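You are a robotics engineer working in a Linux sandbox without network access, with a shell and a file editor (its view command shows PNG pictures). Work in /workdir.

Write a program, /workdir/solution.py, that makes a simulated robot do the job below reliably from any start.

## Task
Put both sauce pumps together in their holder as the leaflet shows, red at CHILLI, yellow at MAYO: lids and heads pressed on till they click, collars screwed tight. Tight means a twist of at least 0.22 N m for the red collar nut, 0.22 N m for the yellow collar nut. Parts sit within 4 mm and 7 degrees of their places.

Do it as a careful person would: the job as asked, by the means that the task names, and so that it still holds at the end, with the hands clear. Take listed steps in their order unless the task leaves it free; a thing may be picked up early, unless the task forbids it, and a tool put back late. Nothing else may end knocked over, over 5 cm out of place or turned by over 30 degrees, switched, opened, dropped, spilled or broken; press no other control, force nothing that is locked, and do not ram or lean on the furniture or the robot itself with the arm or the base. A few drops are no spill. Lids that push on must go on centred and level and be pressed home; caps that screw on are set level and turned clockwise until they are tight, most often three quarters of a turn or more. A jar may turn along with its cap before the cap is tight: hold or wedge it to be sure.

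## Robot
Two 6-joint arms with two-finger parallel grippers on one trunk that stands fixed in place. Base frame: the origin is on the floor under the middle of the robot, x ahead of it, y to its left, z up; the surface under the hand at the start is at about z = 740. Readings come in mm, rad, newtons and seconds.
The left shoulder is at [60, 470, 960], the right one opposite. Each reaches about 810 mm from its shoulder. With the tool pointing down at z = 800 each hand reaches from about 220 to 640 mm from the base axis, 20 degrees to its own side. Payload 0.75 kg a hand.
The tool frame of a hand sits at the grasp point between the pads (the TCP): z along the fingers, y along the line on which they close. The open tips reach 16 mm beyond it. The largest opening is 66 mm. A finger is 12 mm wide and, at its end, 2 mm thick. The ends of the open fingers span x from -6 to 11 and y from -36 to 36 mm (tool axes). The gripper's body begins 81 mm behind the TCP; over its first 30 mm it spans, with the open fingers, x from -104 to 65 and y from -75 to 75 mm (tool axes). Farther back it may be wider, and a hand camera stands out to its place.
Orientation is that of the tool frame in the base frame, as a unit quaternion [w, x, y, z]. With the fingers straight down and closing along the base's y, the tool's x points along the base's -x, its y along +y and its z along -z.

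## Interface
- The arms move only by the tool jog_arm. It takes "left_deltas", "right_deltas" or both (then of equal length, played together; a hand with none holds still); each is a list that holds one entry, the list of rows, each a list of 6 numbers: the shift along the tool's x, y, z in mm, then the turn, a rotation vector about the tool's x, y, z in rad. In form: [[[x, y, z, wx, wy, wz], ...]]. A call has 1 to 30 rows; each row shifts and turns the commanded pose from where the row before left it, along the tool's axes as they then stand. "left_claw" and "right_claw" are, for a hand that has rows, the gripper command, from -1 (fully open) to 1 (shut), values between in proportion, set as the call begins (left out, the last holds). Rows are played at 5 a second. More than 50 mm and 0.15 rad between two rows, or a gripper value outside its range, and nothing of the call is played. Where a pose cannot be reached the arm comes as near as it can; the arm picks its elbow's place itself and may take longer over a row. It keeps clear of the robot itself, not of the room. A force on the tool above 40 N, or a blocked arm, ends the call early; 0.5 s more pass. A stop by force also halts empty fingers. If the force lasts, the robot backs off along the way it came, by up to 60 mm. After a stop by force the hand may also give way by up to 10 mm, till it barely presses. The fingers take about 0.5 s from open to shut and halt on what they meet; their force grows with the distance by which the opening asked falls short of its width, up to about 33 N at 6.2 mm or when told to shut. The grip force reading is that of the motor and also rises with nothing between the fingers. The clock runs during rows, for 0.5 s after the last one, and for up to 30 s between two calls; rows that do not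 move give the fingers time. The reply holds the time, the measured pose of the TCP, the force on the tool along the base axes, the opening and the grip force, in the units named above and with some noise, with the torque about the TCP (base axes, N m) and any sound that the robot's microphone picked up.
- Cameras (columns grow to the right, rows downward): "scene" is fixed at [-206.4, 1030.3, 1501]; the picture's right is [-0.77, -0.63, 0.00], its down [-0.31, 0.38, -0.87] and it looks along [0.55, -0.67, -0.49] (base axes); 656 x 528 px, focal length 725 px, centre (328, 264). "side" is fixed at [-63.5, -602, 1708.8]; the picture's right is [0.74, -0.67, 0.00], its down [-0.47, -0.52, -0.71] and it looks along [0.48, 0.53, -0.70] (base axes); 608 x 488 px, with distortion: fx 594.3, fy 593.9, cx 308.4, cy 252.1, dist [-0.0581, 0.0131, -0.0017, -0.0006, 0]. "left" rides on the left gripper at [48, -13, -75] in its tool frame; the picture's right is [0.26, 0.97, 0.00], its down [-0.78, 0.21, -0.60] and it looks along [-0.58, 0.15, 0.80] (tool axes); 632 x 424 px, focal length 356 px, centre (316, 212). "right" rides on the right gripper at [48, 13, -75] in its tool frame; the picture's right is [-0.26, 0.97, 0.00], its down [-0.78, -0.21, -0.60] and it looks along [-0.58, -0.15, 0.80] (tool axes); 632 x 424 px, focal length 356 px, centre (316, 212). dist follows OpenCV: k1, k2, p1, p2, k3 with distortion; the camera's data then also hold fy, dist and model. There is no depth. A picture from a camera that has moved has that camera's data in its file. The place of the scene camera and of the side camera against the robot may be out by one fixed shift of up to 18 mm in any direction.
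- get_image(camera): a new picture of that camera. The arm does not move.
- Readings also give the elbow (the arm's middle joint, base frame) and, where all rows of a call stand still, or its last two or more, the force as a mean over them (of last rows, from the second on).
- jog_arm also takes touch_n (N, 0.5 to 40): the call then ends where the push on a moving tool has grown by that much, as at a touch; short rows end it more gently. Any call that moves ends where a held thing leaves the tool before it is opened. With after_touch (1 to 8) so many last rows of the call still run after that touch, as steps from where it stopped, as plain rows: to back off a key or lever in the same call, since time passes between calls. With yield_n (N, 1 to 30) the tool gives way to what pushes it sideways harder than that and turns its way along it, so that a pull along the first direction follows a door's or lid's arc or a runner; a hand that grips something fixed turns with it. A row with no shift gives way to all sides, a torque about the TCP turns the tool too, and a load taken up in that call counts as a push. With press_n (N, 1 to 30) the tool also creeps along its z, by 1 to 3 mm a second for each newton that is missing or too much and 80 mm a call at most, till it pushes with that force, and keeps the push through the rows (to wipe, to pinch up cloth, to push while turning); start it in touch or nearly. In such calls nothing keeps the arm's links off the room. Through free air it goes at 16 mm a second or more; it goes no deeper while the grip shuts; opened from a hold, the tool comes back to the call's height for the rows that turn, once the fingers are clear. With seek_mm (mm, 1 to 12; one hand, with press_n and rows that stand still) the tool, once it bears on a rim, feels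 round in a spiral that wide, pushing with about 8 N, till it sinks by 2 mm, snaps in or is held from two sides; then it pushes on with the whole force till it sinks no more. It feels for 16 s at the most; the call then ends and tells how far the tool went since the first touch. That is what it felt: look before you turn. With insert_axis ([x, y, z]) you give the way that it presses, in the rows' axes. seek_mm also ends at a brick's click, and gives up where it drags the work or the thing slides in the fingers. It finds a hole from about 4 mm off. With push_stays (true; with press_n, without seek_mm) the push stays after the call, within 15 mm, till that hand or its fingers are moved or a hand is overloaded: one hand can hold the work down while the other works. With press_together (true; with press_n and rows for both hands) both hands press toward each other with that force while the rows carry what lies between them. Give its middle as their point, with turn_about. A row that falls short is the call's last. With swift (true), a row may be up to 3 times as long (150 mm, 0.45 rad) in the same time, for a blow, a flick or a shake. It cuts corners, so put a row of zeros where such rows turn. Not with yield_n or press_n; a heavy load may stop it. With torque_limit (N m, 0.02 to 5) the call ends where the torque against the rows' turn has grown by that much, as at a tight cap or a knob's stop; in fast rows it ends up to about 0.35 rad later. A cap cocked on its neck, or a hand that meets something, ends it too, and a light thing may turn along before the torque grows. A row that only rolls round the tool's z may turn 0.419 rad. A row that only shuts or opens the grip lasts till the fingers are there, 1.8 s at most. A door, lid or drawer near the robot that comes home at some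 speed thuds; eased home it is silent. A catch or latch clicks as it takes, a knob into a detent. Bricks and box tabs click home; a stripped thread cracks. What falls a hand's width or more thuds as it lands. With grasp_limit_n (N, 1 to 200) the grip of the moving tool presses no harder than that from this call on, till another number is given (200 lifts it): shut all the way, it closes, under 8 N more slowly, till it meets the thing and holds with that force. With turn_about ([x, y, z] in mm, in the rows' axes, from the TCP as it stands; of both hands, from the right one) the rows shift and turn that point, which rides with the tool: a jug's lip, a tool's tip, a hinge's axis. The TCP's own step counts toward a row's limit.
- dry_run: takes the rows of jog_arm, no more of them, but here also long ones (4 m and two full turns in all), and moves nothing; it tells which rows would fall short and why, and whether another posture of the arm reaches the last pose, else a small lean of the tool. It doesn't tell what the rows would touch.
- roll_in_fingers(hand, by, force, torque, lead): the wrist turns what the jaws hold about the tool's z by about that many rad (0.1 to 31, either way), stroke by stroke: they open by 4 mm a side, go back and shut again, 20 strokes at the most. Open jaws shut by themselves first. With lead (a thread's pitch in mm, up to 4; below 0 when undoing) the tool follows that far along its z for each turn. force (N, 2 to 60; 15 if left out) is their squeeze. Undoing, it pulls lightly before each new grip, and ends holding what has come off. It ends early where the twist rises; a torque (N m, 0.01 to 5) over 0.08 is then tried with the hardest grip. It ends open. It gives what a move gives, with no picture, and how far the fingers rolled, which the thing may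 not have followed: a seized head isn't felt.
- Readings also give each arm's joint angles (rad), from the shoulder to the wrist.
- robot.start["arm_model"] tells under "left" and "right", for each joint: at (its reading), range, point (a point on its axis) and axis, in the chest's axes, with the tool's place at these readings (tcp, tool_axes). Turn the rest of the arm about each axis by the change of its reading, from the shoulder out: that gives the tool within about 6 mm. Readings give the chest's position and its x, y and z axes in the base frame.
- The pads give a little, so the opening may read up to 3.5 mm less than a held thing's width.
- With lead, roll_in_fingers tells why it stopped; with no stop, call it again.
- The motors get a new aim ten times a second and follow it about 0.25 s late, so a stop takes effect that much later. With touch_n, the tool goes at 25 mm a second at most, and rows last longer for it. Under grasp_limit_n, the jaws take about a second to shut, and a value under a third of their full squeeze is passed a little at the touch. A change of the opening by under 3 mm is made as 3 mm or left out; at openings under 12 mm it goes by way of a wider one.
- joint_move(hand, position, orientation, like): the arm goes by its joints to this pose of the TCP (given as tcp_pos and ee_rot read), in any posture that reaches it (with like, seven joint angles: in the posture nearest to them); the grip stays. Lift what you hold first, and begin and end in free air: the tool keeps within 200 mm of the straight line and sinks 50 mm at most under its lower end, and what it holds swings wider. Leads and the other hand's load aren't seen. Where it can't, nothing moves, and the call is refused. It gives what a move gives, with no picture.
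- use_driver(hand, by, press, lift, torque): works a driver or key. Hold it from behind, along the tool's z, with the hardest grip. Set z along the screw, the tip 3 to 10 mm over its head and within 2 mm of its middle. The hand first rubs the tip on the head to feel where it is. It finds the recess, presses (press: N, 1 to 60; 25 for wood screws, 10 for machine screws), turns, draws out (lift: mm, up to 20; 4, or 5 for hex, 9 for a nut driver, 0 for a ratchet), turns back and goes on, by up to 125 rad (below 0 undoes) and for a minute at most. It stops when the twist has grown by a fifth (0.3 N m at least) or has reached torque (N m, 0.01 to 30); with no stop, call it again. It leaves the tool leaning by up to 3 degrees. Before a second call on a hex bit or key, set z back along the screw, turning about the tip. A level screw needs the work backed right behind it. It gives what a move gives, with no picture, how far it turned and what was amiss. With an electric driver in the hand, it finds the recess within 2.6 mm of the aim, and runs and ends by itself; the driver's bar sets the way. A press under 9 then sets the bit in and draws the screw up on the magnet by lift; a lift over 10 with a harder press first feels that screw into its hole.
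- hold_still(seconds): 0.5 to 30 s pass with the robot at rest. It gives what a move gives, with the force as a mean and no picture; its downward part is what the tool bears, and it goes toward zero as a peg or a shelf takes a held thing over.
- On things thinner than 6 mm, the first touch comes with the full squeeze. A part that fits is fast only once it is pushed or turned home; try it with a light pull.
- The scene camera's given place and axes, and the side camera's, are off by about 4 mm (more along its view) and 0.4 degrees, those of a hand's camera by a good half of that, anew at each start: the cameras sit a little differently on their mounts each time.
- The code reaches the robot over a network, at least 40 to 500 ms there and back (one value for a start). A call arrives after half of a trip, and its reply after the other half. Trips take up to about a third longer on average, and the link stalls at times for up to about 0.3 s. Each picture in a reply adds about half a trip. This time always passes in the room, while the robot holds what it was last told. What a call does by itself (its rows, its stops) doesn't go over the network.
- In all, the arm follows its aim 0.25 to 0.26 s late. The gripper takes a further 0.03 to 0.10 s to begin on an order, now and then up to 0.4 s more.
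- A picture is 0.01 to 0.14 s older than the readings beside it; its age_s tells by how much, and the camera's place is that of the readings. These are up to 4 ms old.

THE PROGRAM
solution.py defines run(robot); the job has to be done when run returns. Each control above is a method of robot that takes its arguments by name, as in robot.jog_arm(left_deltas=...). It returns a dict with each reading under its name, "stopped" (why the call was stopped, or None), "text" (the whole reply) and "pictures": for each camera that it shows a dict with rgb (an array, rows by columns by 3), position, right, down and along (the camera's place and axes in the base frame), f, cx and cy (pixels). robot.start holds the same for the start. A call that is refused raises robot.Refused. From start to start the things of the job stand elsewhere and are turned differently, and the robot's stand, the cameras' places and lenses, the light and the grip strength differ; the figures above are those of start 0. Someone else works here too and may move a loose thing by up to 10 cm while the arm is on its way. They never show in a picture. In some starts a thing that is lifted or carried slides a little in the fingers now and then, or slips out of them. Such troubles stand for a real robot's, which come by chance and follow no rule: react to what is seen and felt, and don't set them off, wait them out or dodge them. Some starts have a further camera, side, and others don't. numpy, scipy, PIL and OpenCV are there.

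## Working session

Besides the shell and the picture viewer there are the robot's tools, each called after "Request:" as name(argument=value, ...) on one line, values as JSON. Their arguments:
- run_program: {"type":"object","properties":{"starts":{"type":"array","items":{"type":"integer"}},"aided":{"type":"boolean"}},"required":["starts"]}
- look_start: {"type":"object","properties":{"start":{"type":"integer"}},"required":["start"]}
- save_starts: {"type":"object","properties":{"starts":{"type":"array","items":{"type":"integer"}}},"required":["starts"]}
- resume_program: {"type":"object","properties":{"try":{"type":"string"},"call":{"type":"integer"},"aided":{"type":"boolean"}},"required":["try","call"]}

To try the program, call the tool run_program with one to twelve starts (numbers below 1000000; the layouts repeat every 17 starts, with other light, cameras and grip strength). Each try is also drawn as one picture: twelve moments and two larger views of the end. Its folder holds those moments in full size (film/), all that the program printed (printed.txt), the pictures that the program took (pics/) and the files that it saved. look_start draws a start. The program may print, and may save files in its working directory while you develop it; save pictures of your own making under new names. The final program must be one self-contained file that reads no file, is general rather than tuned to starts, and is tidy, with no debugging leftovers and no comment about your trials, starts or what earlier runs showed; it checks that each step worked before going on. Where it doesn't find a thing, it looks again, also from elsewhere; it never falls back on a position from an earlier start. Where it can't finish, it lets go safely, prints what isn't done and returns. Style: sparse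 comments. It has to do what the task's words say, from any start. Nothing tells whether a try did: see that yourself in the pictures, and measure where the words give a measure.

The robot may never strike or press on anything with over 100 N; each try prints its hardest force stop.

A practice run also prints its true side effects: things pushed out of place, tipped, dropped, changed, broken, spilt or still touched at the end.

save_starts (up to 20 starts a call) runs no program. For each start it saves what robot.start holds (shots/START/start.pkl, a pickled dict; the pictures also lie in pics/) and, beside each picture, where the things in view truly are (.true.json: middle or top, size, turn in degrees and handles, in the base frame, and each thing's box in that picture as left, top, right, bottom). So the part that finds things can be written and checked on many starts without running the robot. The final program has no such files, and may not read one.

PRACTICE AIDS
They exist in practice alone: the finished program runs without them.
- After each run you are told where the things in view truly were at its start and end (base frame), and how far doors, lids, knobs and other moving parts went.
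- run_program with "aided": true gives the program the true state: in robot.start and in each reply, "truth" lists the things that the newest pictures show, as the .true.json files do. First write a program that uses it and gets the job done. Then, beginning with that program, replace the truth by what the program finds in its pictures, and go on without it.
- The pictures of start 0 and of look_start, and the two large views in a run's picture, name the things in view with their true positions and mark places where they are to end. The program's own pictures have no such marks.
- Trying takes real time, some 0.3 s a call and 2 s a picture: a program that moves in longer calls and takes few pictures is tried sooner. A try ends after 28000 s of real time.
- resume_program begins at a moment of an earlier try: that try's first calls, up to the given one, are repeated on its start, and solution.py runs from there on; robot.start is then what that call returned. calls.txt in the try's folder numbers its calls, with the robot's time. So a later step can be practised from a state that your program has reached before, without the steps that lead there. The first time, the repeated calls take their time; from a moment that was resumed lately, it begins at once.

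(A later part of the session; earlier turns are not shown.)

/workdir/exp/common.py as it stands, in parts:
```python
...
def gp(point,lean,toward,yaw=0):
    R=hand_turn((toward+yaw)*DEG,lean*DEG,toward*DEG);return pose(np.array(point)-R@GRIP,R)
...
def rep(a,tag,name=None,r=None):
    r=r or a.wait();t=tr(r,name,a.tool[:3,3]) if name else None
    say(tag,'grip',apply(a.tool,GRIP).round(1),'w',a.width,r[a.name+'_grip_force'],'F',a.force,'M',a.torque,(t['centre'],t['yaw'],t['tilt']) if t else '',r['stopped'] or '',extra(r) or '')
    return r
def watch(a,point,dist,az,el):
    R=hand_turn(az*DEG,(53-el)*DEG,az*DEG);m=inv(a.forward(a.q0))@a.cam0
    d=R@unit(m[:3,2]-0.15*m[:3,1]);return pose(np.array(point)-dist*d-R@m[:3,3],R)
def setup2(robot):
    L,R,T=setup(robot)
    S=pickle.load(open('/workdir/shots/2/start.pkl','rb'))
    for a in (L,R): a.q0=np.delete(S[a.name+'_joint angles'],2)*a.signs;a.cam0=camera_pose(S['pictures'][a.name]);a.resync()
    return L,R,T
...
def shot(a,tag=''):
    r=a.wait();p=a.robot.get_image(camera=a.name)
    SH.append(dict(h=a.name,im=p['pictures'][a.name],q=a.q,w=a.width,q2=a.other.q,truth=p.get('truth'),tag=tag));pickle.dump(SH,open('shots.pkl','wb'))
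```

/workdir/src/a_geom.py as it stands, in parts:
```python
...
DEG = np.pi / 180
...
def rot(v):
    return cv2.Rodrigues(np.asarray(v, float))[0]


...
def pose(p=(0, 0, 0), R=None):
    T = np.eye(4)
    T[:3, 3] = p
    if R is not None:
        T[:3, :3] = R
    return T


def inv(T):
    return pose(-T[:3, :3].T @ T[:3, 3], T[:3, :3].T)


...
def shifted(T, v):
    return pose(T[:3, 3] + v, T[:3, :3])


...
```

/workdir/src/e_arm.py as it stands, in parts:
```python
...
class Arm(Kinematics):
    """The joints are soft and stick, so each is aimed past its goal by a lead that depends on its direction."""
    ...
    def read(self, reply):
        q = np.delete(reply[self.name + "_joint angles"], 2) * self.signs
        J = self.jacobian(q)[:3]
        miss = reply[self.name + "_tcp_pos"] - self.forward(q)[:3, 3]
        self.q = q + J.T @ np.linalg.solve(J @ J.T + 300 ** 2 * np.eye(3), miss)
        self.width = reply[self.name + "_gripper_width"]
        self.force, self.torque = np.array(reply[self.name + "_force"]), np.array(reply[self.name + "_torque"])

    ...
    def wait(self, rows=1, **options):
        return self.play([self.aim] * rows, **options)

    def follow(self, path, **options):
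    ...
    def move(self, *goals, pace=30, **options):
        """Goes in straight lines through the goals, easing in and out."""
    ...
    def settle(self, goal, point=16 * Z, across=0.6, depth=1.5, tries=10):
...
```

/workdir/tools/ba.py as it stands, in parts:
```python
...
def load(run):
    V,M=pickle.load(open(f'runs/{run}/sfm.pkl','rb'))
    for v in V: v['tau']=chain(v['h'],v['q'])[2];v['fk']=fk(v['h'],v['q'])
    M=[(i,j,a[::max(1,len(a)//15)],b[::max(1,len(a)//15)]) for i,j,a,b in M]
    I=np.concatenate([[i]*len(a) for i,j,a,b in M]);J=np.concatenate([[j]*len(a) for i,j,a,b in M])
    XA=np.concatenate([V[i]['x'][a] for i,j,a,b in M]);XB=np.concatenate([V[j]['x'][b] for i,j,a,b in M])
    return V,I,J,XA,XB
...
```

```bash
cd /workdir && cat src/e_arm.py exp/common.py exp/p1.py tools/build.sh tools/last.sh tools/dev.py
```

```text
# ---------------------------------------------------------------- moving an arm

class Trouble(Exception):
    """A step did not work out."""


def blend(a, b, share):
    return nudged(a, share * offset(b, a))


class Arm(Kinematics):
    """The joints are soft and stick, so each is aimed past its goal by a lead that depends on its direction."""

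    LEAD = np.array([0, -1.0, -0.6, 0, -0.15, 0]) * DEG
    PLAY = np.array([0.25, 0.55, 0.45, 0.12, 0.12, 0.2]) * DEG

    def __init__(self, robot, name):
        start = robot.start
        model = start["arm_model"][name]
        super().__init__(np.round(start["chest position"]) + model["point"][1])
        self.robot, self.name, self.other, self.held = robot, name, None, None
        self.side = np.sign(self.shoulder[1])
        self.signs = np.where([1, 0, 0, 1, 0, 1], np.sign(model["axis"][0][2]), 1)
        self.cast = np.zeros(2)
        self.trim, self.way, self.stuck = np.zeros((3, 6))
        self.read(start)
        self.aim = self.forward(self.q)

    def read(self, reply):
        q = np.delete(reply[self.name + "_joint angles"], 2) * self.signs
        J = self.jacobian(q)[:3]
        miss = reply[self.name + "_tcp_pos"] - self.forward(q)[:3, 3]
        self.q = q + J.T @ np.linalg.solve(J @ J.T + 300 ** 2 * np.eye(3), miss)
        self.width = reply[self.name + "_gripper_width"]
        self.force, self.torque = np.array(reply[self.name + "_force"]), np.array(reply[self.name + "_torque"])

    @property
    def tool(self):
        return self.true_tool(self.q)

    def call(self, control, **arguments):
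        reply = getattr(self.robot, control)(**arguments)
        for arm in (self, self.other):
            if arm.name + "_tcp_pos" in reply:
                arm.read(reply)
        return reply

    def look(self):
        self.wait()
        return View(self.robot.get_image(camera=self.name)["pictures"][self.name], self, self.q, self.width)

    def joints_for(self, T):
        q = self.inverse(T)
        return q - self.joint_errors(q)

    def resync(self):
        """Sets the aim anew where the arm stands; rows are counted from the aim."""
        q = self.q + self.LEAD
        self.aim, self.trim, self.way = self.forward(q), np.zeros(6), np.zeros(6)
        self.call("joint_move", hand=self.name, position=self.aim[:3, 3].tolist(), like=np.insert(q * self.signs, 2, 0).tolist(),
                  orientation=np.roll(Rotation.from_matrix(self.aim[:3, :3]).as_quat(), 1).tolist())

    def play(self, aims, width=None, **options):
        rows = []
        for aim in aims:
            start, step = self.aim, offset(aim, self.aim)
            count = int(max(norm(step[:3]) / 49, norm(step[3:]) / 0.145)) + 1
            for k in range(count):
                to = blend(start, aim, (k + 1) / count)
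                rows.append(offset(inv(self.aim) @ to, pose()).tolist())
                self.aim = to
        if width is not None:
            options[self.name + "_claw"] = float(np.clip(1 - 2 * width / OPEN, -1, 1))
        for k in range(0, len(rows), 30):
            reply = self.call("jog_arm", **{self.name + "_deltas": [rows[k:k + 30]]}, **options)
            if reply["stopped"]:
                break
        return reply

    def wait(self, rows=1, **options):
        return self.play([self.aim] * rows, **options)

    def follow(self, path, **options):
        aims, last = [], self.q
        for q in map(self.joints_for, path):
            self.way = np.where(np.abs(q - last) > 0.08 * DEG, np.sign(q - last), self.way)
            self.trim *= np.exp(-norm(q - last) / 0.3)
            aims.append(self.forward(q + self.LEAD + self.trim + self.way * self.PLAY))
            last = q
        return self.play(aims, **options)

    def move(self, *goals, pace=30, **options):
        """Goes in straight lines through the goals, easing in and out."""
        stops = [self.tool, *goals]
        steps = [offset(b, a) for a, b in zip(stops, stops[1:])]
        marks = np.cumsum([0] + [max(norm(s[:3]), 280 * norm(s[3:]), 1e-3) for s in steps])
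        count = int(marks[-1] / pace) + 2
        speed = np.minimum(np.minimum(np.arange(count) + 1, count - np.arange(count)), 3)
        at = np.interp(np.cumsum(speed) / speed.sum() * marks[-1], marks, np.arange(len(stops)))[:-1]
        return self.follow([blend(stops[int(s)], stops[int(s) + 1], s % 1) for s in at] + stops[-1:], **options)

    def miss(self, goal, point):
        return np.r_[apply(goal, point) - apply(self.tool, point), offset(goal, self.tool)[3:]]

    def correct(self, goal, point=16 * Z, depth_weight=0.4, **options):
        """One small step toward the goal, by the joints that need not turn back for it."""
        weights = np.r_[1, 1, depth_weight, [0.8 / DEG] * 3]
        J = self.jacobian(self.q)
        J[:3] += np.cross(J[3:].T, self.tool[:3, :3] @ point).T
        J, wanted = J * weights[:, None], self.miss(goal, point) * weights
        choices = []
        for used in grid(*[(0, 1)] * 6):
            A = J * used
            dq = np.linalg.solve(A.T @ A + (0.3 / DEG) ** 2 * np.eye(6), A.T @ wanted)
            turning = used * (dq * self.way <= 0)
            choices.append((norm(A @ dq - wanted) ** 2 + 0.02 * used.sum() + turning @ (0.25 * self.PLAY * norm(J.T)) ** 2, dq, used))
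        _, dq, used = min(choices, key=lambda c: c[0])
        way, before = np.where(used, np.sign(dq), self.way), self.q
        aim = self.inverse(self.aim) + 0.8 * dq + 0.6 * (way - self.way) * self.PLAY
        aim += used * (way == self.way) * self.stuck * way * 0.3 * self.PLAY
        reply = self.play([self.forward(aim)], **options)
        self.way, self.stuck = way, used * ((self.q - before) * way < 0.25 * np.abs(dq))
        self.trim = aim - self.q - self.LEAD - way * self.PLAY
        return reply

    def settle(self, goal, point=16 * Z, across=0.6, depth=1.5, tries=10):
        self.stuck = np.zeros(6)
        for _ in range(tries):
            miss = self.miss(goal, point)
            if norm(miss[:2]) < across and abs(miss[2]) < depth and norm(miss[3:]) < (0.7 + across) * DEG:
                return True
            self.correct(goal, point, across / depth)
        return False


def hand_turn(yaw=0.0, lean=0.0, toward=0.0):
    """Fingers down, turned by yaw, then leant so that they point toward a bearing."""
    return rot(lean * heading(toward - np.pi / 2)) @ rot(yaw * Z) @ np.diag([-1.0, 1, -1])


import pickle, sys, time
np.set_printoptions(suppress=True,linewidth=170,precision=2)
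LOG=open('log.txt','w',buffering=1)
def say(*a): print(*a,file=LOG)
def setup(robot):
    s=int(os.getcwd().split('start')[-1].split('_')[0])
    L,R=Arm(robot,'left'),Arm(robot,'right');L.other,R.other=R,L
    (L.errors,R.errors),T=pickle.load(open(f'/workdir/runs/cal{s}.pkl','rb'))
    return L,R,[Thing(*t) for t in T]
def extra(r): return [t for t in r['text'].split('\n') if not t.startswith(('time','left_','right_','chest','left joints','right joints'))]
GRIP=np.array([3,0,10.])
def gp(point,lean,toward,yaw=0):
    R=hand_turn((toward+yaw)*DEG,lean*DEG,toward*DEG);return pose(np.array(point)-R@GRIP,R)
def tr(r,name,near=None):
    c=[t for t in r['truth'] if name in t['name']]
    if near is not None: c.sort(key=lambda t:norm(np.array(t['centre'])-near))
    return c[0] if c else None
def rep(a,tag,name=None,r=None):
    r=r or a.wait();t=tr(r,name,a.tool[:3,3]) if name else None
    say(tag,'grip',apply(a.tool,GRIP).round(1),'w',a.width,r[a.name+'_grip_force'],'F',a.force,'M',a.torque,(t['centre'],t['yaw'],t['tilt']) if t else '',r['stopped'] or '',extra(r) or '')
    return r
def watch(a,point,dist,az,el):
    R=hand_turn(az*DEG,(53-el)*DEG,az*DEG);m=inv(a.forward(a.q0))@a.cam0
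    d=R@unit(m[:3,2]-0.15*m[:3,1]);return pose(np.array(point)-dist*d-R@m[:3,3],R)
def setup2(robot):
    L,R,T=setup(robot)
    S=pickle.load(open('/workdir/shots/2/start.pkl','rb'))
    for a in (L,R): a.q0=np.delete(S[a.name+'_joint angles'],2)*a.signs;a.cam0=camera_pose(S['pictures'][a.name]);a.resync()
    return L,R,T
SH=[]
def shot(a,tag=''):
    r=a.wait();p=a.robot.get_image(camera=a.name)
    SH.append(dict(h=a.name,im=p['pictures'][a.name],q=a.q,w=a.width,q2=a.other.q,truth=p.get('truth'),tag=tag));pickle.dump(SH,open('shots.pkl','wb'))
def run(robot):
    L,R,T=setup2(robot)
    for a in (L,R): a.move(pose((330,a.side*350,1000),hand_turn()))
    H=[t for t in T if t.kind=='holder'][0];W=apply(H.T,(-WELL_X,0,0));say('well',W)
    b=-4;G=gp(np.array([711,421,858-16])+40.3*heading((b+90)*DEG),22,b)
    L.move(shifted(G,80*Z),width=30);L.move(shifted(G,30*Z));L.settle(shifted(G,30*Z),across=1,depth=3);shot(L,'jar')
    L.move(G,pace=10);L.settle(G,across=1,depth=3);rep(L,'at','red banded')
    L.wait(3,width=0);rep(L,'shut','red banded');J=inv(L.tool)@pose((711,421,748))
    L.move(shifted(G,30*Z),pace=10);rep(L,'lift','red banded');L.move(shifted(G,110*Z));rep(L,'lift','red banded');shot(L,'jar held')
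    P=pose(W+65*Z,rot(-40*DEG*Z))@inv(J);L.move(shifted(P,50*Z),pace=20);L.move(P);L.settle(P);r=rep(L,'over','red banded');shot(L,'jar over')
    R.move(watch(R,W+90*Z,260,60,15));shot(R,'jar over');r=rep(L,'over','red banded')
    for k in range(14):
        r=L.play([shifted(L.aim,-5*Z)]);rep(L,'down','red banded',r)
        if L.force[2]>12: break
    shot(R,'jar in')
    L.wait(3,width=25);rep(L,'open','red banded');L.move(shifted(L.tool,60*Z));rep(L,'up','red banded');L.move(watch(L,W+130*Z,220,-50,15))
    b=6;G=gp((732,-400,748+21),30,b)
    R.move(pose((330,-350,1000),hand_turn()),shifted(G,120*Z),width=56);R.move(shifted(G,25*Z));R.settle(shifted(G,25*Z),across=1);shot(R,'lid')
    R.move(G,pace=8);R.settle(G,across=1);rep(R,'at','red jar lid');R.wait(3,width=0);rep(R,'shut','red jar lid');J=inv(R.tool)@pose((732,-400,748))
    R.move(shifted(G,130*Z));rep(R,'lift','red jar lid');shot(R,'lid held')
    P=pose(W+130*Z,rot(52*DEG*Z))@inv(J);R.move(gp((550,-350,920),30,15),gp((460,-50,920),30,45),shifted(P,40*Z));shot(L,'lid high');R.move(P);R.settle(P);rep(R,'over','red jar lid');shot(R,'lid over');shot(L,'lid over')
    for k in range(16):
        r=R.play([shifted(R.aim,-4*Z)]);rep(R,'down','red jar lid',r)
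        if R.force[2]>28 or r['stopped']: break
    shot(L,'lid on');R.wait(3,width=56);rep(R,'open','red jar lid');R.resync();R.move(shifted(R.tool,40*Z-20*Y));rep(R,'up','red jar lid');shot(L,'lid on')
#!/bin/bash
cd /workdir; cat src/[a-y]_*.py > solution.py
if [ -n "$1" ]; then cat exp/common.py "$@" >> solution.py; fi
python3 -m py_compile solution.py
#!/bin/bash
cd /workdir; d=$(ls -d runs/[0-9]*/ | tail -1); echo $d; cat ${d}log.txt | cut -c1-330
python3 - $d ${1:-3} ${2:-600} <<'P'
import sys,glob,cv2; sys.path.insert(0,'tools')
from mont import mont
f=[x for x in sorted(glob.glob(sys.argv[1]+'pics/*.png')) if '/000_' not in x]
if f: mont([cv2.imread(x)[::-1,::-1] for x in f],int(sys.argv[2]),'view/a.png',int(sys.argv[3]))
P
import sys,glob,pickle,time
sys.path.insert(0,'tools')
for _f in sorted(glob.glob('src/[a-z]_*.py')): exec(compile(open(_f).read(),_f,'exec'))
from mont import mont
from lay import things as lay_things
np.set_printoptions(suppress=True,linewidth=170,precision=2)
def truth_things(ts):
    out=[]
    for t in ts:
        k=t['name'].split()[-1];c=t['name'].split()[0];c=c if c in('red','yellow') else 'grey'
        if t['tilt']>10 and k!='ball': continue
        R=rot(t['yaw']*DEG*Z);p=np.array(t['centre'])-R@SHAPES[k].middle
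        p[2]=t['foot_top_z'][0] if k!='ball' else p[2]
        out.append(Thing(k,c,pose(p,R)))
    return out
def draw(v,things,s=1,mask=True):
    o=cv2.resize(v.rgb[...,::-1],None,fx=s,fy=s,interpolation=cv2.INTER_CUBIC)
    if mask: cv2.drawContours(o,[c*s for c in cv2.findContours(v.clear,cv2.RETR_LIST,cv2.CHAIN_APPROX_SIMPLE)[0]],-1,(255,0,255))
    for t in things:
        for u in v.outline(t,things)[1]: cv2.circle(o,tuple(np.rint(((u+.5)*s-.5)*16).astype(int)),10 if s<3 else 16,(0,255,0),-1,cv2.LINE_AA,4)
    return o
def crop(v,t,things,n=400):
    u=v.project(apply(v.frame_of(t)@t.T,t.shape.corners));c=(u.min(0)+u.max(0))/2;s=n/((u.max(0)-u.min(0)).max()*1.05+10)
    M=np.array([[-s,0,n/2+s*c[0]],[0,-s,n/2+s*c[1]]]);o=cv2.warpAffine(v.rgb[...,::-1].copy(),M,(n,n),flags=cv2.INTER_CUBIC)
    for x in v.outline(t,things,5)[1]: cv2.circle(o,tuple(np.rint((M[:,:2]@x+M[:,2])*16).astype(int)),14,(0,255,0),-1,cv2.LINE_AA,4)
    return o
def mkarms():
    A={'left':Kinematics((60,470,960)),'right':Kinematics((60,-470,960))}
    for n,a in A.items(): a.cast=np.zeros(2);a.name=n
    return A
def canon(side,j):
    s=-1 if side=='left' else 1
    return np.array([s*j[0],j[1],j[3],s*j[4],j[5],s*j[6]])
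```

```bash
cd /workdir && python3 tools/lay.py 2 0 4 && cat tools/lay.py tools/cal.py tools/mont.py exp/calib.py && ls runs runs/009_start2 && cat shots/2/pics/000_scene.true.json | head -c 1800
```

```text
== 2 ['scene', 'right', 'left', 'side'] [330.6, 124.8, 1037.9] [322.0, -145.7, 1026.0] [-0.1, 0.1, 959.9] [60.0, 470.0, 0.0] [  65.6  927.7 1351.2]
barrel 642,514,735 y45 T92; barrel 644,-269,748; R jar 711,421,748; R nut 539,436,748; R lid 732,-400,748; R plunger 585,-427,748; R head 509,297,748; spring 566,286,748; spring 637,-435,748; holder 481,97,740 y-30; ball 418,303,740; ball 479,-312,740; Y jar 738,-288,748; Y nut 409,-263,740; Y lid 711,309,748; Y plunger 586,352,748
== 0 ['scene', 'right', 'left', 'side'] [262.2, 124.0, 1086.0] [340.4, -701.3, 1062.8] [0.1, -0.1, 960.1] [60.0, 470.0, 0.0] [-206.4 1030.3 1501. ]
barrel 616,485,748; barrel 625,-251,749 y-33 T90; R jar 717,480,748; R nut 516,483,748; R lid 711,-331,748; R plunger 624,-144,740; R head 340,312,740; spring 584,-372,748; spring 609,365,748; holder 480,108,740 y151; ball 440,281,740; ball 488,-230,748; Y jar 711,-219,748; Y nut 336,-182,740; Y lid 711,359,748; Y plunger 616,415,748
== 4 ['scene', 'right', 'left', 'side'] [319.6, 151.3, 1021.2] [341.7, -85.3, 1016.5] [0.2, 0.0, 960.1] [60.0, 470.0, 0.0] [ 160.4  898.7 1284.9]
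barrel 553,463,732 y47 T86; barrel 559,-179,743 y-65 T88; R jar 661,471,748; R nut 466,483,748; R lid 661,-331,748; R plunger 593,-452,733 y-26 T94; R head 450,289,739 y-158 T7; spring 588,-319,748; spring 594,494,748; holder 500,100,740 y-80; ball 373,-294,740; ball 431,391,748; Y jar 661,-219,748; Y nut 356,-196,740; Y lid 661,359,748; Y plunger 521,376,748
import json,glob,pickle,sys
def things(s):
    T={}
    for f in glob.glob(f'shots/{s}/pics/*.true.json'):
        for t in json.load(open(f))['things']:
            k=(t['name'],tuple(t['centre']))
            T.setdefault(k,dict(t,cams=''))['cams']+=f.split('_')[-1][:2]+' '
    return [T[k] for k in sorted(T)]
if __name__=='__main__':
  for s in sys.argv[1:]:
    st=pickle.load(open(f'shots/{s}/start.pkl','rb'))
    print('==',s,list(st['pictures']),st['left_tcp_pos'],st['right_tcp_pos'],st['chest position'],st['arm_model']['left']['point'][1],st['pictures']['scene']['position'])
    print('; '.join(f"{t['name'].replace('yellow','Y').replace('red ','R ').replace('banded ','').replace('twin pump ','').replace('pump ','').replace('valve ','').replace('return ','').replace('spout ','').replace('collar ','').replace('jar lid','lid')} {int(t['centre'][0])},{int(t['centre'][1])},{int(t['foot_top_z'][0])}"+(f" y{int(t['yaw'])}" if 'holder' in t['name'] or t['tilt'] else '')+(f" T{t['tilt']}" if t['tilt'] else '') for t in things(s)))
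import sys; sys.path.insert(0,'tools')
from dev import *
for s,trays in ((2,[(616,365,0),(640,-339,-3)]),(0,[(616,415,0),(616,-275,0)]),(9,[(600,334,3),(616,-375,0)])):
    L=pickle.load(open(f'runs/005_start{s}/log.pkl','rb'));A=mkarms()
    V=[View(l['im'],A[l['h']],canon(l['h'],l['r'][l['h']+'_joint angles']),66) for l in L[::3]]
    t=time.time();arms=list(A.values());I=calibrate(arms,V);print(time.time()-t)
    sc=np.r_[[DEG]*8,1,1,1,[DEG]*3]
    for a in arms: print(a.errors/sc)
    T=truth_things(lay_things(s));sp={t:np.array([.5,.5,.3,.005,.005,.01]) for t in T}
    for x,y,a in trays: sp[Thing('tray','blue',pose((x,y,740),rot(a*DEG*Z)))]=STANDING
    t=time.time();r=fit(sp,V,reaches=(12,12,8,6,4,3,2,2),belief=(arms,I));print(time.time()-t)
    for a in arms: print(a.errors/sc)
    print([(str(t),round(x[0],2)) for t,x in r.items()]);print(np.std([v.slack for v in V],0)/sc[8:])
    pickle.dump(([a.errors for a in arms],[(t.kind,t.colour,t.T) for t in sp]),open(f'runs/cal{s}.pkl','wb'))
    if s==2: mont([draw(V[i],list(sp),2) for i in (3,8,13,19)],2,'view/a.png',950)
import sys,cv2,numpy as np
def mont(ims,cols,out,w=None):
    ims=[cv2.imread(i) if isinstance(i,str) else i for i in ims]
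    if w: ims=[cv2.resize(i,(w,int(i.shape[0]*w/i.shape[1])),interpolation=cv2.INTER_AREA if w<i.shape[1] else cv2.INTER_CUBIC) for i in ims]
    H=max(i.shape[0] for i in ims);W=max(i.shape[1] for i in ims)
    rows=(len(ims)+cols-1)//cols
    o=np.zeros((rows*H,cols*W,3),np.uint8)
    for k,i in enumerate(ims): o[k//cols*H:k//cols*H+i.shape[0],k%cols*W:k%cols*W+i.shape[1]]=i
    cv2.imwrite(out,o)
if __name__=='__main__':
    mont(sys.argv[4:],int(sys.argv[2]),sys.argv[1],int(sys.argv[3]) or None)
def run(robot):
    s=robot.start; rng=np.random.default_rng(1); L=[]
    P={h:(np.array(s[h+'_tcp_pos']),Rq(s[h+'_ee_rot'])) for h in SH}
    def go(h,p,R,**k):
        rr=rows(*P[h],np.array(p,float),R)+[[0]*6]*3;P[h]=(np.array(p,float),R)
        while rr: r=robot.jog_arm(**{h+'_deltas':[rr[:30]]},**k);rr=rr[30:]
        return r
    for h,sg in (('left',1),('right',-1)): go(h,(330,sg*520,1050),down())
    for h,sg in (('left',1),('right',-1)):
        n=0
        while n<45:
            y=sg*(480-n*12+rng.uniform(-60,60))
            p=np.array([rng.uniform(300,540),y,rng.uniform(930 if abs(y)>100 else 860,1100)])
            R=down(rng.uniform(-60,60)-sg*20,rng.uniform(0,35),rng.uniform(-180,180))
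            q=ik(h,p,R)
            if q is None or abs(q[5])>2.6 or q[4]>2.1 or q[4]<0.3: continue
            n+=1
            r=go(h,p,R);im=robot.get_image(camera=h)['pictures'][h]
            r.pop('truth',0)
            L.append(dict(h=h,cmd=(p,R),r=r,im=im))
        go(h,(330,sg*200,1050),down());go(h,(330,sg*520,1050),down())
    pickle.dump(L,open('log.pkl','wb'))
runs:
002_start0
003_start0
005_start0
005_start2
005_start9
006_start0
006_start9
007_start2
008_start2
009_start2
cal0.pkl
cal2.pkl
cal9.pkl

runs/009_start2:
calls.txt
film
film.png
log.txt
pics
printed.txt
shots.pkl
solution.py
{"time_s": 0.0, "things": [{"name": "twin pump holder", "centre": [481.0, 97.0, 767.0], "size": [236.0, 120.0, 55.0], "yaw": -30.0, "tilt": 0, "foot_top_z": [740.0, 795.0], "box": [298, 258, 448, 378]}, {"name": "red banded jar", "centre": [711.0, 421.0, 803.0], "size": [84.0, 84.0, 110.0], "yaw": -90.0, "tilt": 0, "foot_top_z": [748.0, 858.0], "box": [58, 302, 137, 406]}, {"name": "pump barrel", "centre": [642.0, 514.0, 761.0], "size": [39.0, 39.0, 129.0], "yaw": 45.0, "tilt": 92, "foot_top_z": [735.0, 787.0], "box": [67, 401, 104, 491]}, {"name": "valve ball", "centre": [418.0, 303.0, 747.0], "size": [14.0, 14.0, 14.0], "yaw": -149.0, "tilt": 0, "foot_top_z": [740.0, 754.0], "box": [331, 406, 342, 417]}, {"name": "return spring", "centre": [566.0, 286.0, 772.0], "size": [21.0, 21.0, 48.0], "yaw": -13.0, "tilt": 0, "foot_top_z": [748.0, 796.0], "box": [242, 337, 259, 373]}, {"name": "red plunger", "centre": [585.0, -427.0, 786.0], "size": [22.0, 22.0, 76.0], "yaw": 107.0, "tilt": 0, "foot_top_z": [748.0, 824.0], "box": [434, 165, 444, 201]}, {"name": "yellow banded jar", "centre": [738.0, -288.0, 803.0], "size": [84.0, 84.0, 110.0], "yaw": -93.0, "tilt": 0, "foot_top_z": [748.0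, 858.0], "box": [326, 150, 367, 214]}, {"name": "pump barrel", "centre": [644.0, -269.0, 812.0], "size": [39.0, 39.0, 129.0], "yaw": -93.0, "tilt": 0, "foot_top_z": [748.0, 877.0], "box": [374, 155, 394, 200]}, {"name": "valve ball", "centre": [479.0, -312.0, 747.0], "size": [14.0, 14.0, 14.0], "yaw": -23.0, "tilt": 0, "foot_top_z": [740.0, 754.0], "box": [462, 226, 469, 233]}, {"name": "return spring", "centre": [637.0, -435.0, 772.0], "size": [21.0, 21.0, 48.0], "yaw": -48.0, "tilt": 0, "foot_top_z": [748.0, 796.0], "box": [414, 171, 424, 194]}, {"name": "yellow plunger", "centre": [586.0, 352
```

View /workdir/start0/pics/000_scene.png

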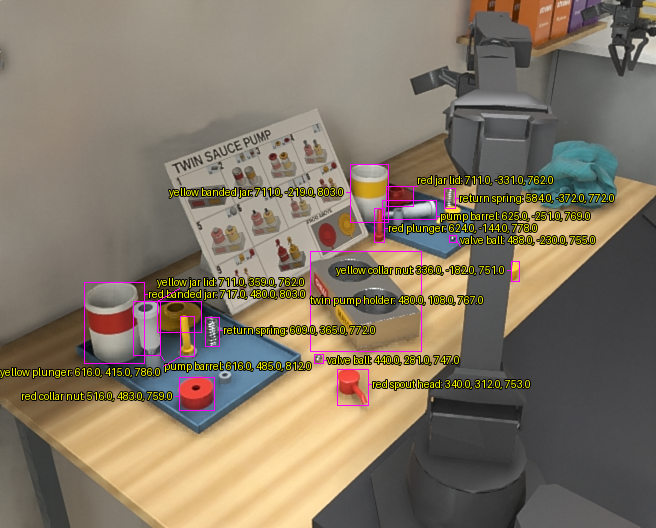

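```bash
cd /workdir && python3 - <<'E'
s=open('exp/common.py').read()
s=s.replace("    L,R=Arm(robot,'left')","    if 'arm_model' not in robot.start: robot.start['arm_model']=pickle.load(open(f'/workdir/shots/{s}/start.pkl','rb'))['arm_model']\n    L,R=Arm(robot,'left')")
open('exp/common.py','w').write(s)
E
cat > exp/p2.py <<'E'
def pick(a,p,lean,b,name,w,lift=150,yaw=0,**k):
    G=gp(p,lean,b,yaw)
    a.move(shifted(G,(990-G[2,3])*Z),width=w);a.move(shifted(G,25*Z));a.settle(shifted(G,25*Z),across=1);shot(a,name)
    a.move(G,pace=8);a.settle(G,across=1,tries=4);rep(a,'at',name);a.wait(5,width=0,**k);rep(a,'shut',name)
    J=inv(a.tool)@pose(p)
    a.move(shifted(G,50*Z),pace=10);a.move(shifted(G,lift*Z));rep(a,'lift',name);shot(a,name+' held')
    return J
def put(a,J,p,turn,name,n,step=4,lim=10,w=30):
    P=pose(p,rot(turn*DEG*Z))@inv(J)
    a.move(gp((470,-250,p[2]+20),20,25),shifted(P,20*Z));a.move(P,pace=8);a.settle(P);rep(a,'over',name);shot(a,name+' over');shot(a.other,name+' over')
    f0=a.force[2]
    for k in range(n):
        r=a.follow([shifted(P,-step*(k+1)*Z)]);rep(a,'down',name,r)
        if a.force[2]>lim or r['stopped']: break
    shot(a.other,name+' in');a.wait(3,width=w);rep(a,'open',name);a.move(shifted(a.tool,40*Z));rep(a,'up',name);shot(a,name+' done');shot(a.other,name+' done')
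def run(robot):
    L,R,T=setup2(robot)
    W=np.array([429.5,125.5,0])
    L.move(watch(L,W+900*Z,200,-40,20),width=66)
    J=pick(R,(644,-269,874),20,19,'barrel',56,lift=160)
    put(R,J,W+(879+126+5)*Z,39,'barrel',22,6,w=56)
    J=pick(R,(479,-312,748),5,20,'ball',30,lift=200)
    put(R,J,W+905*Z,38,'ball',4,4,w=20)
    J=pick(R,(637,-435,792),20,3,'spring',40,lift=200,grasp_limit_n=12)
    put(R,J,W+(887+44+6)*Z,55,'spring',10,4,w=30)
    J=pick(R,(585,-427,818),20,5,'red plunger',30,lift=200,grasp_limit_n=200)
    put(R,J,W+(887+70+8)*Z,53,'red plunger',10,4,w=30)
E
tools/build.sh exp/p2.py
```

```text
(no output)
```

Request:
resume_program(try="009_start2", call=92, aided=true)

```text
start 2: the program ran to its end; ended at 462 s after 226 calls; force stops 1, the hardest at 43 N; side effects: none; picture: runs/010_start2/film.png
truly, at the start (base frame, mm): twin pump holder middle [481.0, 97.0, 767.0], turned -30.0 degrees; red banded jar middle [711.0, 421.0, 803.0], turned -90.0 degrees; pump barrel middle [642.0, 514.0, 761.0], turned 45.0 degrees; valve ball middle [418.0, 303.0, 747.0], turned -149.0 degrees; return spring middle [566.0, 286.0, 772.0], turned -13.0 degrees; red plunger middle [585.0, -427.0, 786.0], turned 107.0 degrees; yellow banded jar middle [738.0, -288.0, 803.0], turned -93.0 degrees; pump barrel middle [644.0, -269.0, 812.0], turned -93.0 degrees; valve ball middle [479.0, -312.0, 747.0], turned -23.0 degrees; return spring middle [637.0, -435.0, 772.0], turned -48.0 degrees; yellow plunger middle [586.0, 352.0, 786.0], turned -145.0 degrees; red jar lid middle [732.0, -400.0, 762.0], turned -93.0 degrees; red collar nut middle [539.0, 436.0, 759.0], turned -166.0 degrees; red spout head middle [509.0, 297.0, 761.0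], turned 176.0 degrees; yellow jar lid middle [711.0, 309.0, 762.0], turned -90.0 degrees; yellow collar nut middle [409.0, -263.0, 751.0], turned -36.0 degrees
truly, at the end (base frame, mm): twin pump holder middle [481.0, 97.0, 767.0], turned -30.0 degrees; red banded jar middle [431.0, 127.0, 803.0], turned -131.0 degrees; pump barrel middle [642.0, 514.0, 761.0], turned 45.0 degrees; valve ball middle [418.0, 303.0, 747.0], turned -149.0 degrees; return spring middle [566.0, 286.0, 772.0], turned -13.0 degrees; red plunger middle [600.0, -423.0, 786.0], turned 106.0 degrees; yellow banded jar middle [755.0, -286.0, 803.0], turned -94.0 degrees; pump barrel middle [431.0, 126.0, 823.0], turned -43.0 degrees; valve ball middle [452.0, 17.0, 747.0], turned 5.0 degrees; return spring middle [654.0, -432.0, 772.0], turned -50.0 degrees; yellow plunger middle [586.0, 352.0, 786.0], turned -145.0 degrees; red jar lid middle [431.0, 127.0, 865.0], turned -43.0 degrees; red collar nut middle [539.0, 436.0, 759.0], turned -166.0 degrees; red spout head middle [509.0, 297.0, 761.0], turned 176.0 degrees; yellow jar lid middle [711.0, 309.0, 762.0], turned -90.0 degrees; yellow collar nut middle [409.0, -263.0, 751.0], turned -36.0 degrees
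```

```bash
cd /workdir && tools/last.sh 5 380
```

```text
runs/010_start2/
at grip [ 644.3 -268.3  872.7] w 56.4 0.1 F [-0.4  0.6 -0.1] M [-0.03  0.05  0.  ] ([644.0, -269.0, 812.0], -93.0, 0)  
shut grip [ 644.5 -268.   872.4] w 37.4 31.9 F [-1.3 -0.8  1.7] M [-0.08 -0.02 -0.01] ([644.0, -269.0, 812.0], -93.0, 0)  
lift grip [ 639.6 -272.8 1027.4] w 37.4 31.6 F [ 1.4  0.1 -1.1] M [ 0.05 -0.04 -0.01] ([639.0, -274.0, 966.0], -93.0, 1)  
over grip [427.2 122.9 990.4] w 37.1 30.1 F [ 1.4  2.2 -0.6] M [ 0.01 -0.06  0.03] ([430.0, 121.0, 929.0], -50.0, 2)  
down grip [394.   71.3 977.6] w 36.7 29.8 F [-1.2  0.  -0.4] M [ 0.07 -0.13  0.03] ([408.0, 93.0, 922.0], -46.0, 26)  
down grip [395.1  73.4 965.9] w 36.7 30.2 F [1.7 5.4 1. ] M [ 0.14 -0.04 -0.06] ([410.0, 96.0, 911.0], -46.0, 28)  
down grip [395.7  73.9 964.6] w 36.7 29.9 F [-1.8 -1.7 -1. ] M [ 0.16 -0.08 -0.01] ([411.0, 97.0, 910.0], -46.0, 28)  
down grip [397.2  75.9 955.2] w 36.7 29.7 F [ 2.3  2.6 -0.7] M [ 0.2  -0.09 -0.01] ([413.0, 100.0, 901.0], -45.0, 30)  
down grip [397.   75.6 956.9] w 36.7 30.0 F [-3.  -3.9 -1.1] M [ 0.08 -0.01 -0.03] ([413.0, 100.0, 903.0], -45.0, 30)  
down grip [398.3  77.2 952.7] w 36.7 29.6 F [-2.6 -4.2 -0.4] M [ 0.06  0.   -0.03] ([414.0, 101.0, 899.0], -45.0, 30)  
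down grip [399.9  79.1 949.9] w 36.7 30.2 F [-2.5 -3.2  1.5] M [ 0.13 -0.05 -0.05] ([416.0, 104.0, 896.0], -45.0, 30)  
down grip [401.1  81.2 949.6] w 36.7 30.1 F [-1.6 -2.9  3. ] M [ 0.15 -0.02  0.01] ([417.0, 106.0, 896.0], -45.0, 31)  
down grip [402.7  83.5 946. ] w 36.7 29.9 F [0.2 1.1 4.3] M [ 0.12 -0.03 -0.04] ([420.0, 111.0, 895.0], -45.0, 35)  
down grip [402.6  84.8 944. ] w 36.7 30.2 F [-1.5 -2.7  5.7] M [ 0.14 -0.09  0.  ] ([421.0, 113.0, 894.0], -44.0, 36)  
down grip [403.2  85.3 943.7] w 36.7 29.7 F [-3.8 -5.3  9.1] M [-0.08  0.07 -0.02] ([422.0, 114.0, 894.0], -44.0, 36)  
down grip [404.1  86.3 943.6] w 36.7 29.7 F [-4.3 -5.6 12.4] M [-0.18  0.12 -0.02] ([422.0, 114.0, 893.0], -44.0, 36)  
open grip [404.3  87.  948. ] w 55.8 0.0 F [-1.2 -1.4  1. ] M [-0.01 -0.08 -0.04] ([431.0, 127.0, 823.0], -43.0, 0)  
up grip [404.4  87.1 948.2] w 55.8 0.0 F [-1.6 -2.4  0.5] M [ 0.02 -0.05  0.  ] ([431.0, 127.0, 823.0], -43.0, 0)  
at grip [ 476.3 -312.1  746.2] w 29.6 0.0 F [ 3.4  1.7 -1.5] M [-0.03  0.03  0.  ] ([479.0, -312.0, 747.0], -23.0, 0)  ['stops so far: 1, the hardest at 43 N']
shut grip [ 476.2 -312.4  746.1] w 12.2 32.0 F [ 3.8  0.8 -0.2] M [ 0.02  0.06 -0.07] ([479.0, -312.0, 747.0], -23.0, 2)  ['stops so far: 1, the hardest at 43 N']
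lift grip [ 486.3 -299.4  940.8] w 12.2 31.7 F [ 0.5 -0.8 -1.6] M [ 0.02 -0.01  0.  ] ([489.0, -299.0, 942.0], -23.0, 3)  ['stops so far: 1, the hardest at 43 N']
over grip [424.6 118.2 895.5] w 12.2 31.2 F [-0.8 -1.   2.8] M [0.   0.01 0.04] ([427.0, 118.0, 897.0], 13.0, 24)  ['stops so far: 1, the hardest at 43 N']
down grip [431.1  20.  876.2] w 12.2 31.7 F [-1.3  0.5 -0.8] M [0.03 0.04 0.02] ([434.0, 21.0, 877.0], 7.0, 4)  ['stops so far: 1, the hardest at 43 N']
down grip [440.5  16.4 875.6] w 12.2 32.3 F [ 5.9  6.8 -0.9] M [-0.01  0.07  0.05] ([443.0, 17.0, 877.0], 6.0, 5)  ['stops so far: 1, the hardest at 43 N']
down grip [444.   16.  876.6] w 12.2 32.1 F [ 4.6  6.1 -0.7] M [0.02 0.03 0.06] ([447.0, 17.0, 877.0], 6.0, 5)  ['stops so far: 1, the hardest at 43 N']
down grip [446.1  14.5 876.4] w 12.2 31.8 F [-1.7 -2.4 -1.3] M [0.   0.02 0.03] ([449.0, 15.0, 877.0], 6.0, 5)  ['stops so far: 1, the hardest at 43 N']
open grip [448.6  15.3 877.8] w 20.1 0.1 F [2.5 4.3 0.9] M [-0.06 -0.01  0.05] ([452.0, 17.0, 747.0], 5.0, 6)  ['stops so far: 1, the hardest at 43 N']
up grip [504.7 -37.1 936.7] w 20.1 0.1 F [5.6 5.  2.1] M [ 0.03 -0.03  0.07] ([452.0, 17.0, 747.0], 5.0, 6)  ['stops so far: 1, the hardest at 43 N']
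at grip [ 636.9 -435.6  791.6] w 40.1 0.2 F [-2.5  0.2  0.8] M [ 0.01  0.08 -0.09] ([653.0, -432.0, 772.0], -49.0, 0)  ['stops so far: 1, the hardest at 43 N']
shut grip [ 637.4 -434.8  792.1] w 0.0 3.1 F [-2.6 -0.1  0.4] M [-0.01  0.05  0.06] ([656.0, -432.0, 773.0], -50.0, 4)  ['stops so far: 1, the hardest at 43 N']
lift grip [ 607.2 -503.8  998.1] w 0.0 3.1 F [ 1.6  0.2 -2.3] M [-0.06 -0.04  0.01] ([654.0, -432.0, 772.0], -50.0, 0)  ['stops so far: 1, the hardest at 43 N']
over grip [424.6 119.8 934.4] w 0.0 2.7 F [-1.8 -2.5 -0.5] M [ 0.06  0.01 -0.01] ([566.0, 286.0, 772.0], -13.0, 0)  ['stops so far: 1, the hardest at 43 N']
down grip [462.1  51.1 920.6] w 0.0 2.6 F [ 4.8  7.5 -0.3] M [-0.01  0.03  0.05] ([566.0, 286.0, 772.0], -13.0, 0)  ['stops so far: 1, the hardest at 43 N']
down grip [467.5  50.8 933.9] w 0.0 2.7 F [-4.2 -5.7 -0.9] M [ 0.03 -0.01  0.08] ([566.0, 286.0, 772.0], -13.0, 0)  ['stops so far: 1, the hardest at 43 N']
down grip [473.1  49.6 934.7] w 0.0 3.0 F [1.2 2.1 0.4] M [-0.02  0.06  0.02] ([566.0, 286.0, 772.0], -13.0, 0)  ['stops so far: 1, the hardest at 43 N']
down grip [474.3  49.3 930.2] w 0.0 2.6 F [-1.1 -2.   0.1] M [-0.04  0.05  0.01] ([566.0, 286.0, 772.0], -13.0, 0)  ['stops so far: 1, the hardest at 43 N']
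down grip [475.3  50.1 927.7] w 0.0 2.9 F [-2.4 -2.9 -0.1] M [-0.02  0.03  0.03] ([566.0, 286.0, 772.0], -13.0, 0)  ['stops so far: 1, the hardest at 43 N']
down grip [476.2  50.5 922.8] w 0.0 2.8 F [-4.8 -6.  -2. ] M [ 0.03 -0.03  0.01] ([566.0, 286.0, 772.0], -13.0, 0)  ['stops so far: 1, the hardest at 43 N']
down grip [477.   50.7 918.9] w 0.0 3.5 F [-4.  -5.3 -0.7] M [-0.06  0.04  0.  ] ([566.0, 286.0, 772.0], -13.0, 0)  ['stops so far: 1, the hardest at 43 N']
down grip [478.   51.8 916.3] w 0.0 3.4 F [-3.1 -4.6  0.2] M [-0.04  0.    0.04] ([566.0, 286.0, 772.0], -13.0, 0)  ['stops so far: 1, the hardest at 43 N']
down grip [478.8  51.8 912.2] w 0.0 3.1 F [-4.3 -4.7 -0.2] M [-0.1   0.03  0.03] ([566.0, 286.0, 772.0], -13.0, 0)  ['stops so far: 1, the hardest at 43 N']
down grip [479.7  52.8 908.2] w 0.0 3.1 F [-4.6 -4.7 -1. ] M [0.01 0.   0.03] ([566.0, 286.0, 772.0], -13.0, 0)  ['stops so far: 1, the hardest at 43 N']
open grip [480.2  53.5 908.5] w 29.9 0.0 F [-3.6 -4.   0. ] M [-0.01 -0.08  0.01] ([566.0, 286.0, 772.0], -13.0, 0)  ['stops so far: 1, the hardest at 43 N']
up grip [537.6  -7.4 969.7] w 29.9 0.0 F [6.2 5.8 0.8] M [-0.03  0.03  0.05] ([566.0, 286.0, 772.0], -13.0, 0)  ['stops so far: 1, the hardest at 43 N']
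at grip [ 584.4 -426.7  817.7] w 29.9 0.2 F [-3.2  0.1 -0.6] M [0.05 0.02 0.  ] ([600.0, -423.0, 786.0], 106.0, 0)  ['stops so far: 1, the hardest at 43 N']
shut grip [ 584.8 -425.9  818. ] w 0.0 24.9 F [-1.8 -0.4  0.2] M [0.03 0.02 0.02] ([600.0, -423.0, 786.0], 106.0, 0)  ['stops so far: 1, the hardest at 43 N']
lift grip [ 555.2 -491.2 1022.5] w 0.0 24.5 F [-0.1 -0.2 -2.2] M [-0.04 -0.02 -0.01] ([600.0, -423.0, 786.0], 106.0, 0)  ['stops so far: 1, the hardest at 43 N']
over grip [421.6 118.2 960.6] w 0.0 25.3 F [3.3 4.9 0.6] M [0.02 0.02 0.  ] ([600.0, -423.0, 786.0], 106.0, 0)  ['stops so far: 1, the hardest at 43 N']
down grip [457.   48.6 948. ] w 0.0 25.4 F [5.2 7.2 0.8] M [0.03 0.02 0.09] ([600.0, -423.0, 786.0], 106.0, 0)  ['stops so far: 1, the hardest at 43 N']
down grip [464.2  45.2 945.9] w 0.0 24.7 F [5.8 7.5 0.8] M [-0.04  0.04  0.03] ([600.0, -423.0, 786.0], 106.0, 0)  ['stops so far: 1, the hardest at 43 N']
down grip [467.9  44.3 952.6] w 0.0 24.9 F [-2.4 -4.3 -0.9] M [ 0.04 -0.03  0.02] ([600.0, -423.0, 786.0], 106.0, 0)  ['stops so far: 1, the hardest at 43 N']
down grip [468.7  44.4 954.1] w 0.0 25.0 F [-3.4 -5.4 -1. ] M [-0.04  0.02  0.05] ([600.0, -423.0, 786.0], 106.0, 0)  ['stops so far: 1, the hardest at 43 N']
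down grip [469.4  45.1 951.8] w 0.0 24.9 F [-3.1 -3.9 -0.2] M [-0.05  0.06  0.01] ([600.0, -423.0, 786.0], 106.0, 0)  ['stops so far: 1, the hardest at 43 N']
down grip [470.7  46.7 947.9] w 0.0 25.3 F [-1.9 -2.  -0.1] M [-0.06  0.01  0.02] ([600.0, -423.0, 786.0], 106.0, 0)  ['stops so far: 1, the hardest at 43 N']
down grip [471.6  47.3 943.9] w 0.0 25.0 F [-5.3 -6.  -0.5] M [0.   0.02 0.  ] ([600.0, -423.0, 786.0], 106.0, 0)  ['stops so far: 1, the hardest at 43 N']
down grip [473.   49.3 941.6] w 0.0 25.3 F [ 0.  -0.5  0.2] M [-0.07  0.07  0.  ] ([600.0, -423.0, 786.0], 106.0, 0)  ['stops so far: 1, the hardest at 43 N']
down grip [473.7  49.8 937.6] w 0.0 25.2 F [-4.1 -4.6 -0.8] M [-0.05 -0.01  0.  ] ([600.0, -423.0, 786.0], 106.0, 0)  ['stops so far: 1, the hardest at 43 N']
down grip [475.2  50.8 938.4] w 0.0 25.6 F [0.3 0.  1.1] M [-0.05  0.06  0.  ] ([600.0, -423.0, 786.0], 106.0, 0)  ['stops so far: 1, the hardest at 43 N']
open grip [475.8  50.1 929.4] w 29.9 0.0 F [2.5 3.9 0.5] M [-0.04  0.05  0.03] ([600.0, -423.0, 786.0], 106.0, 0)  ['stops so far: 1, the hardest at 43 N']
up grip [531.9  -9.6 991.3] w 29.9 0.0 F [ 2.3  3.3 -0.2] M [ 0.04 -0.04  0.06] ([600.0, -423.0, 786.0], 106.0, 0)  ['stops so far: 1, the hardest at 43 N']
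```

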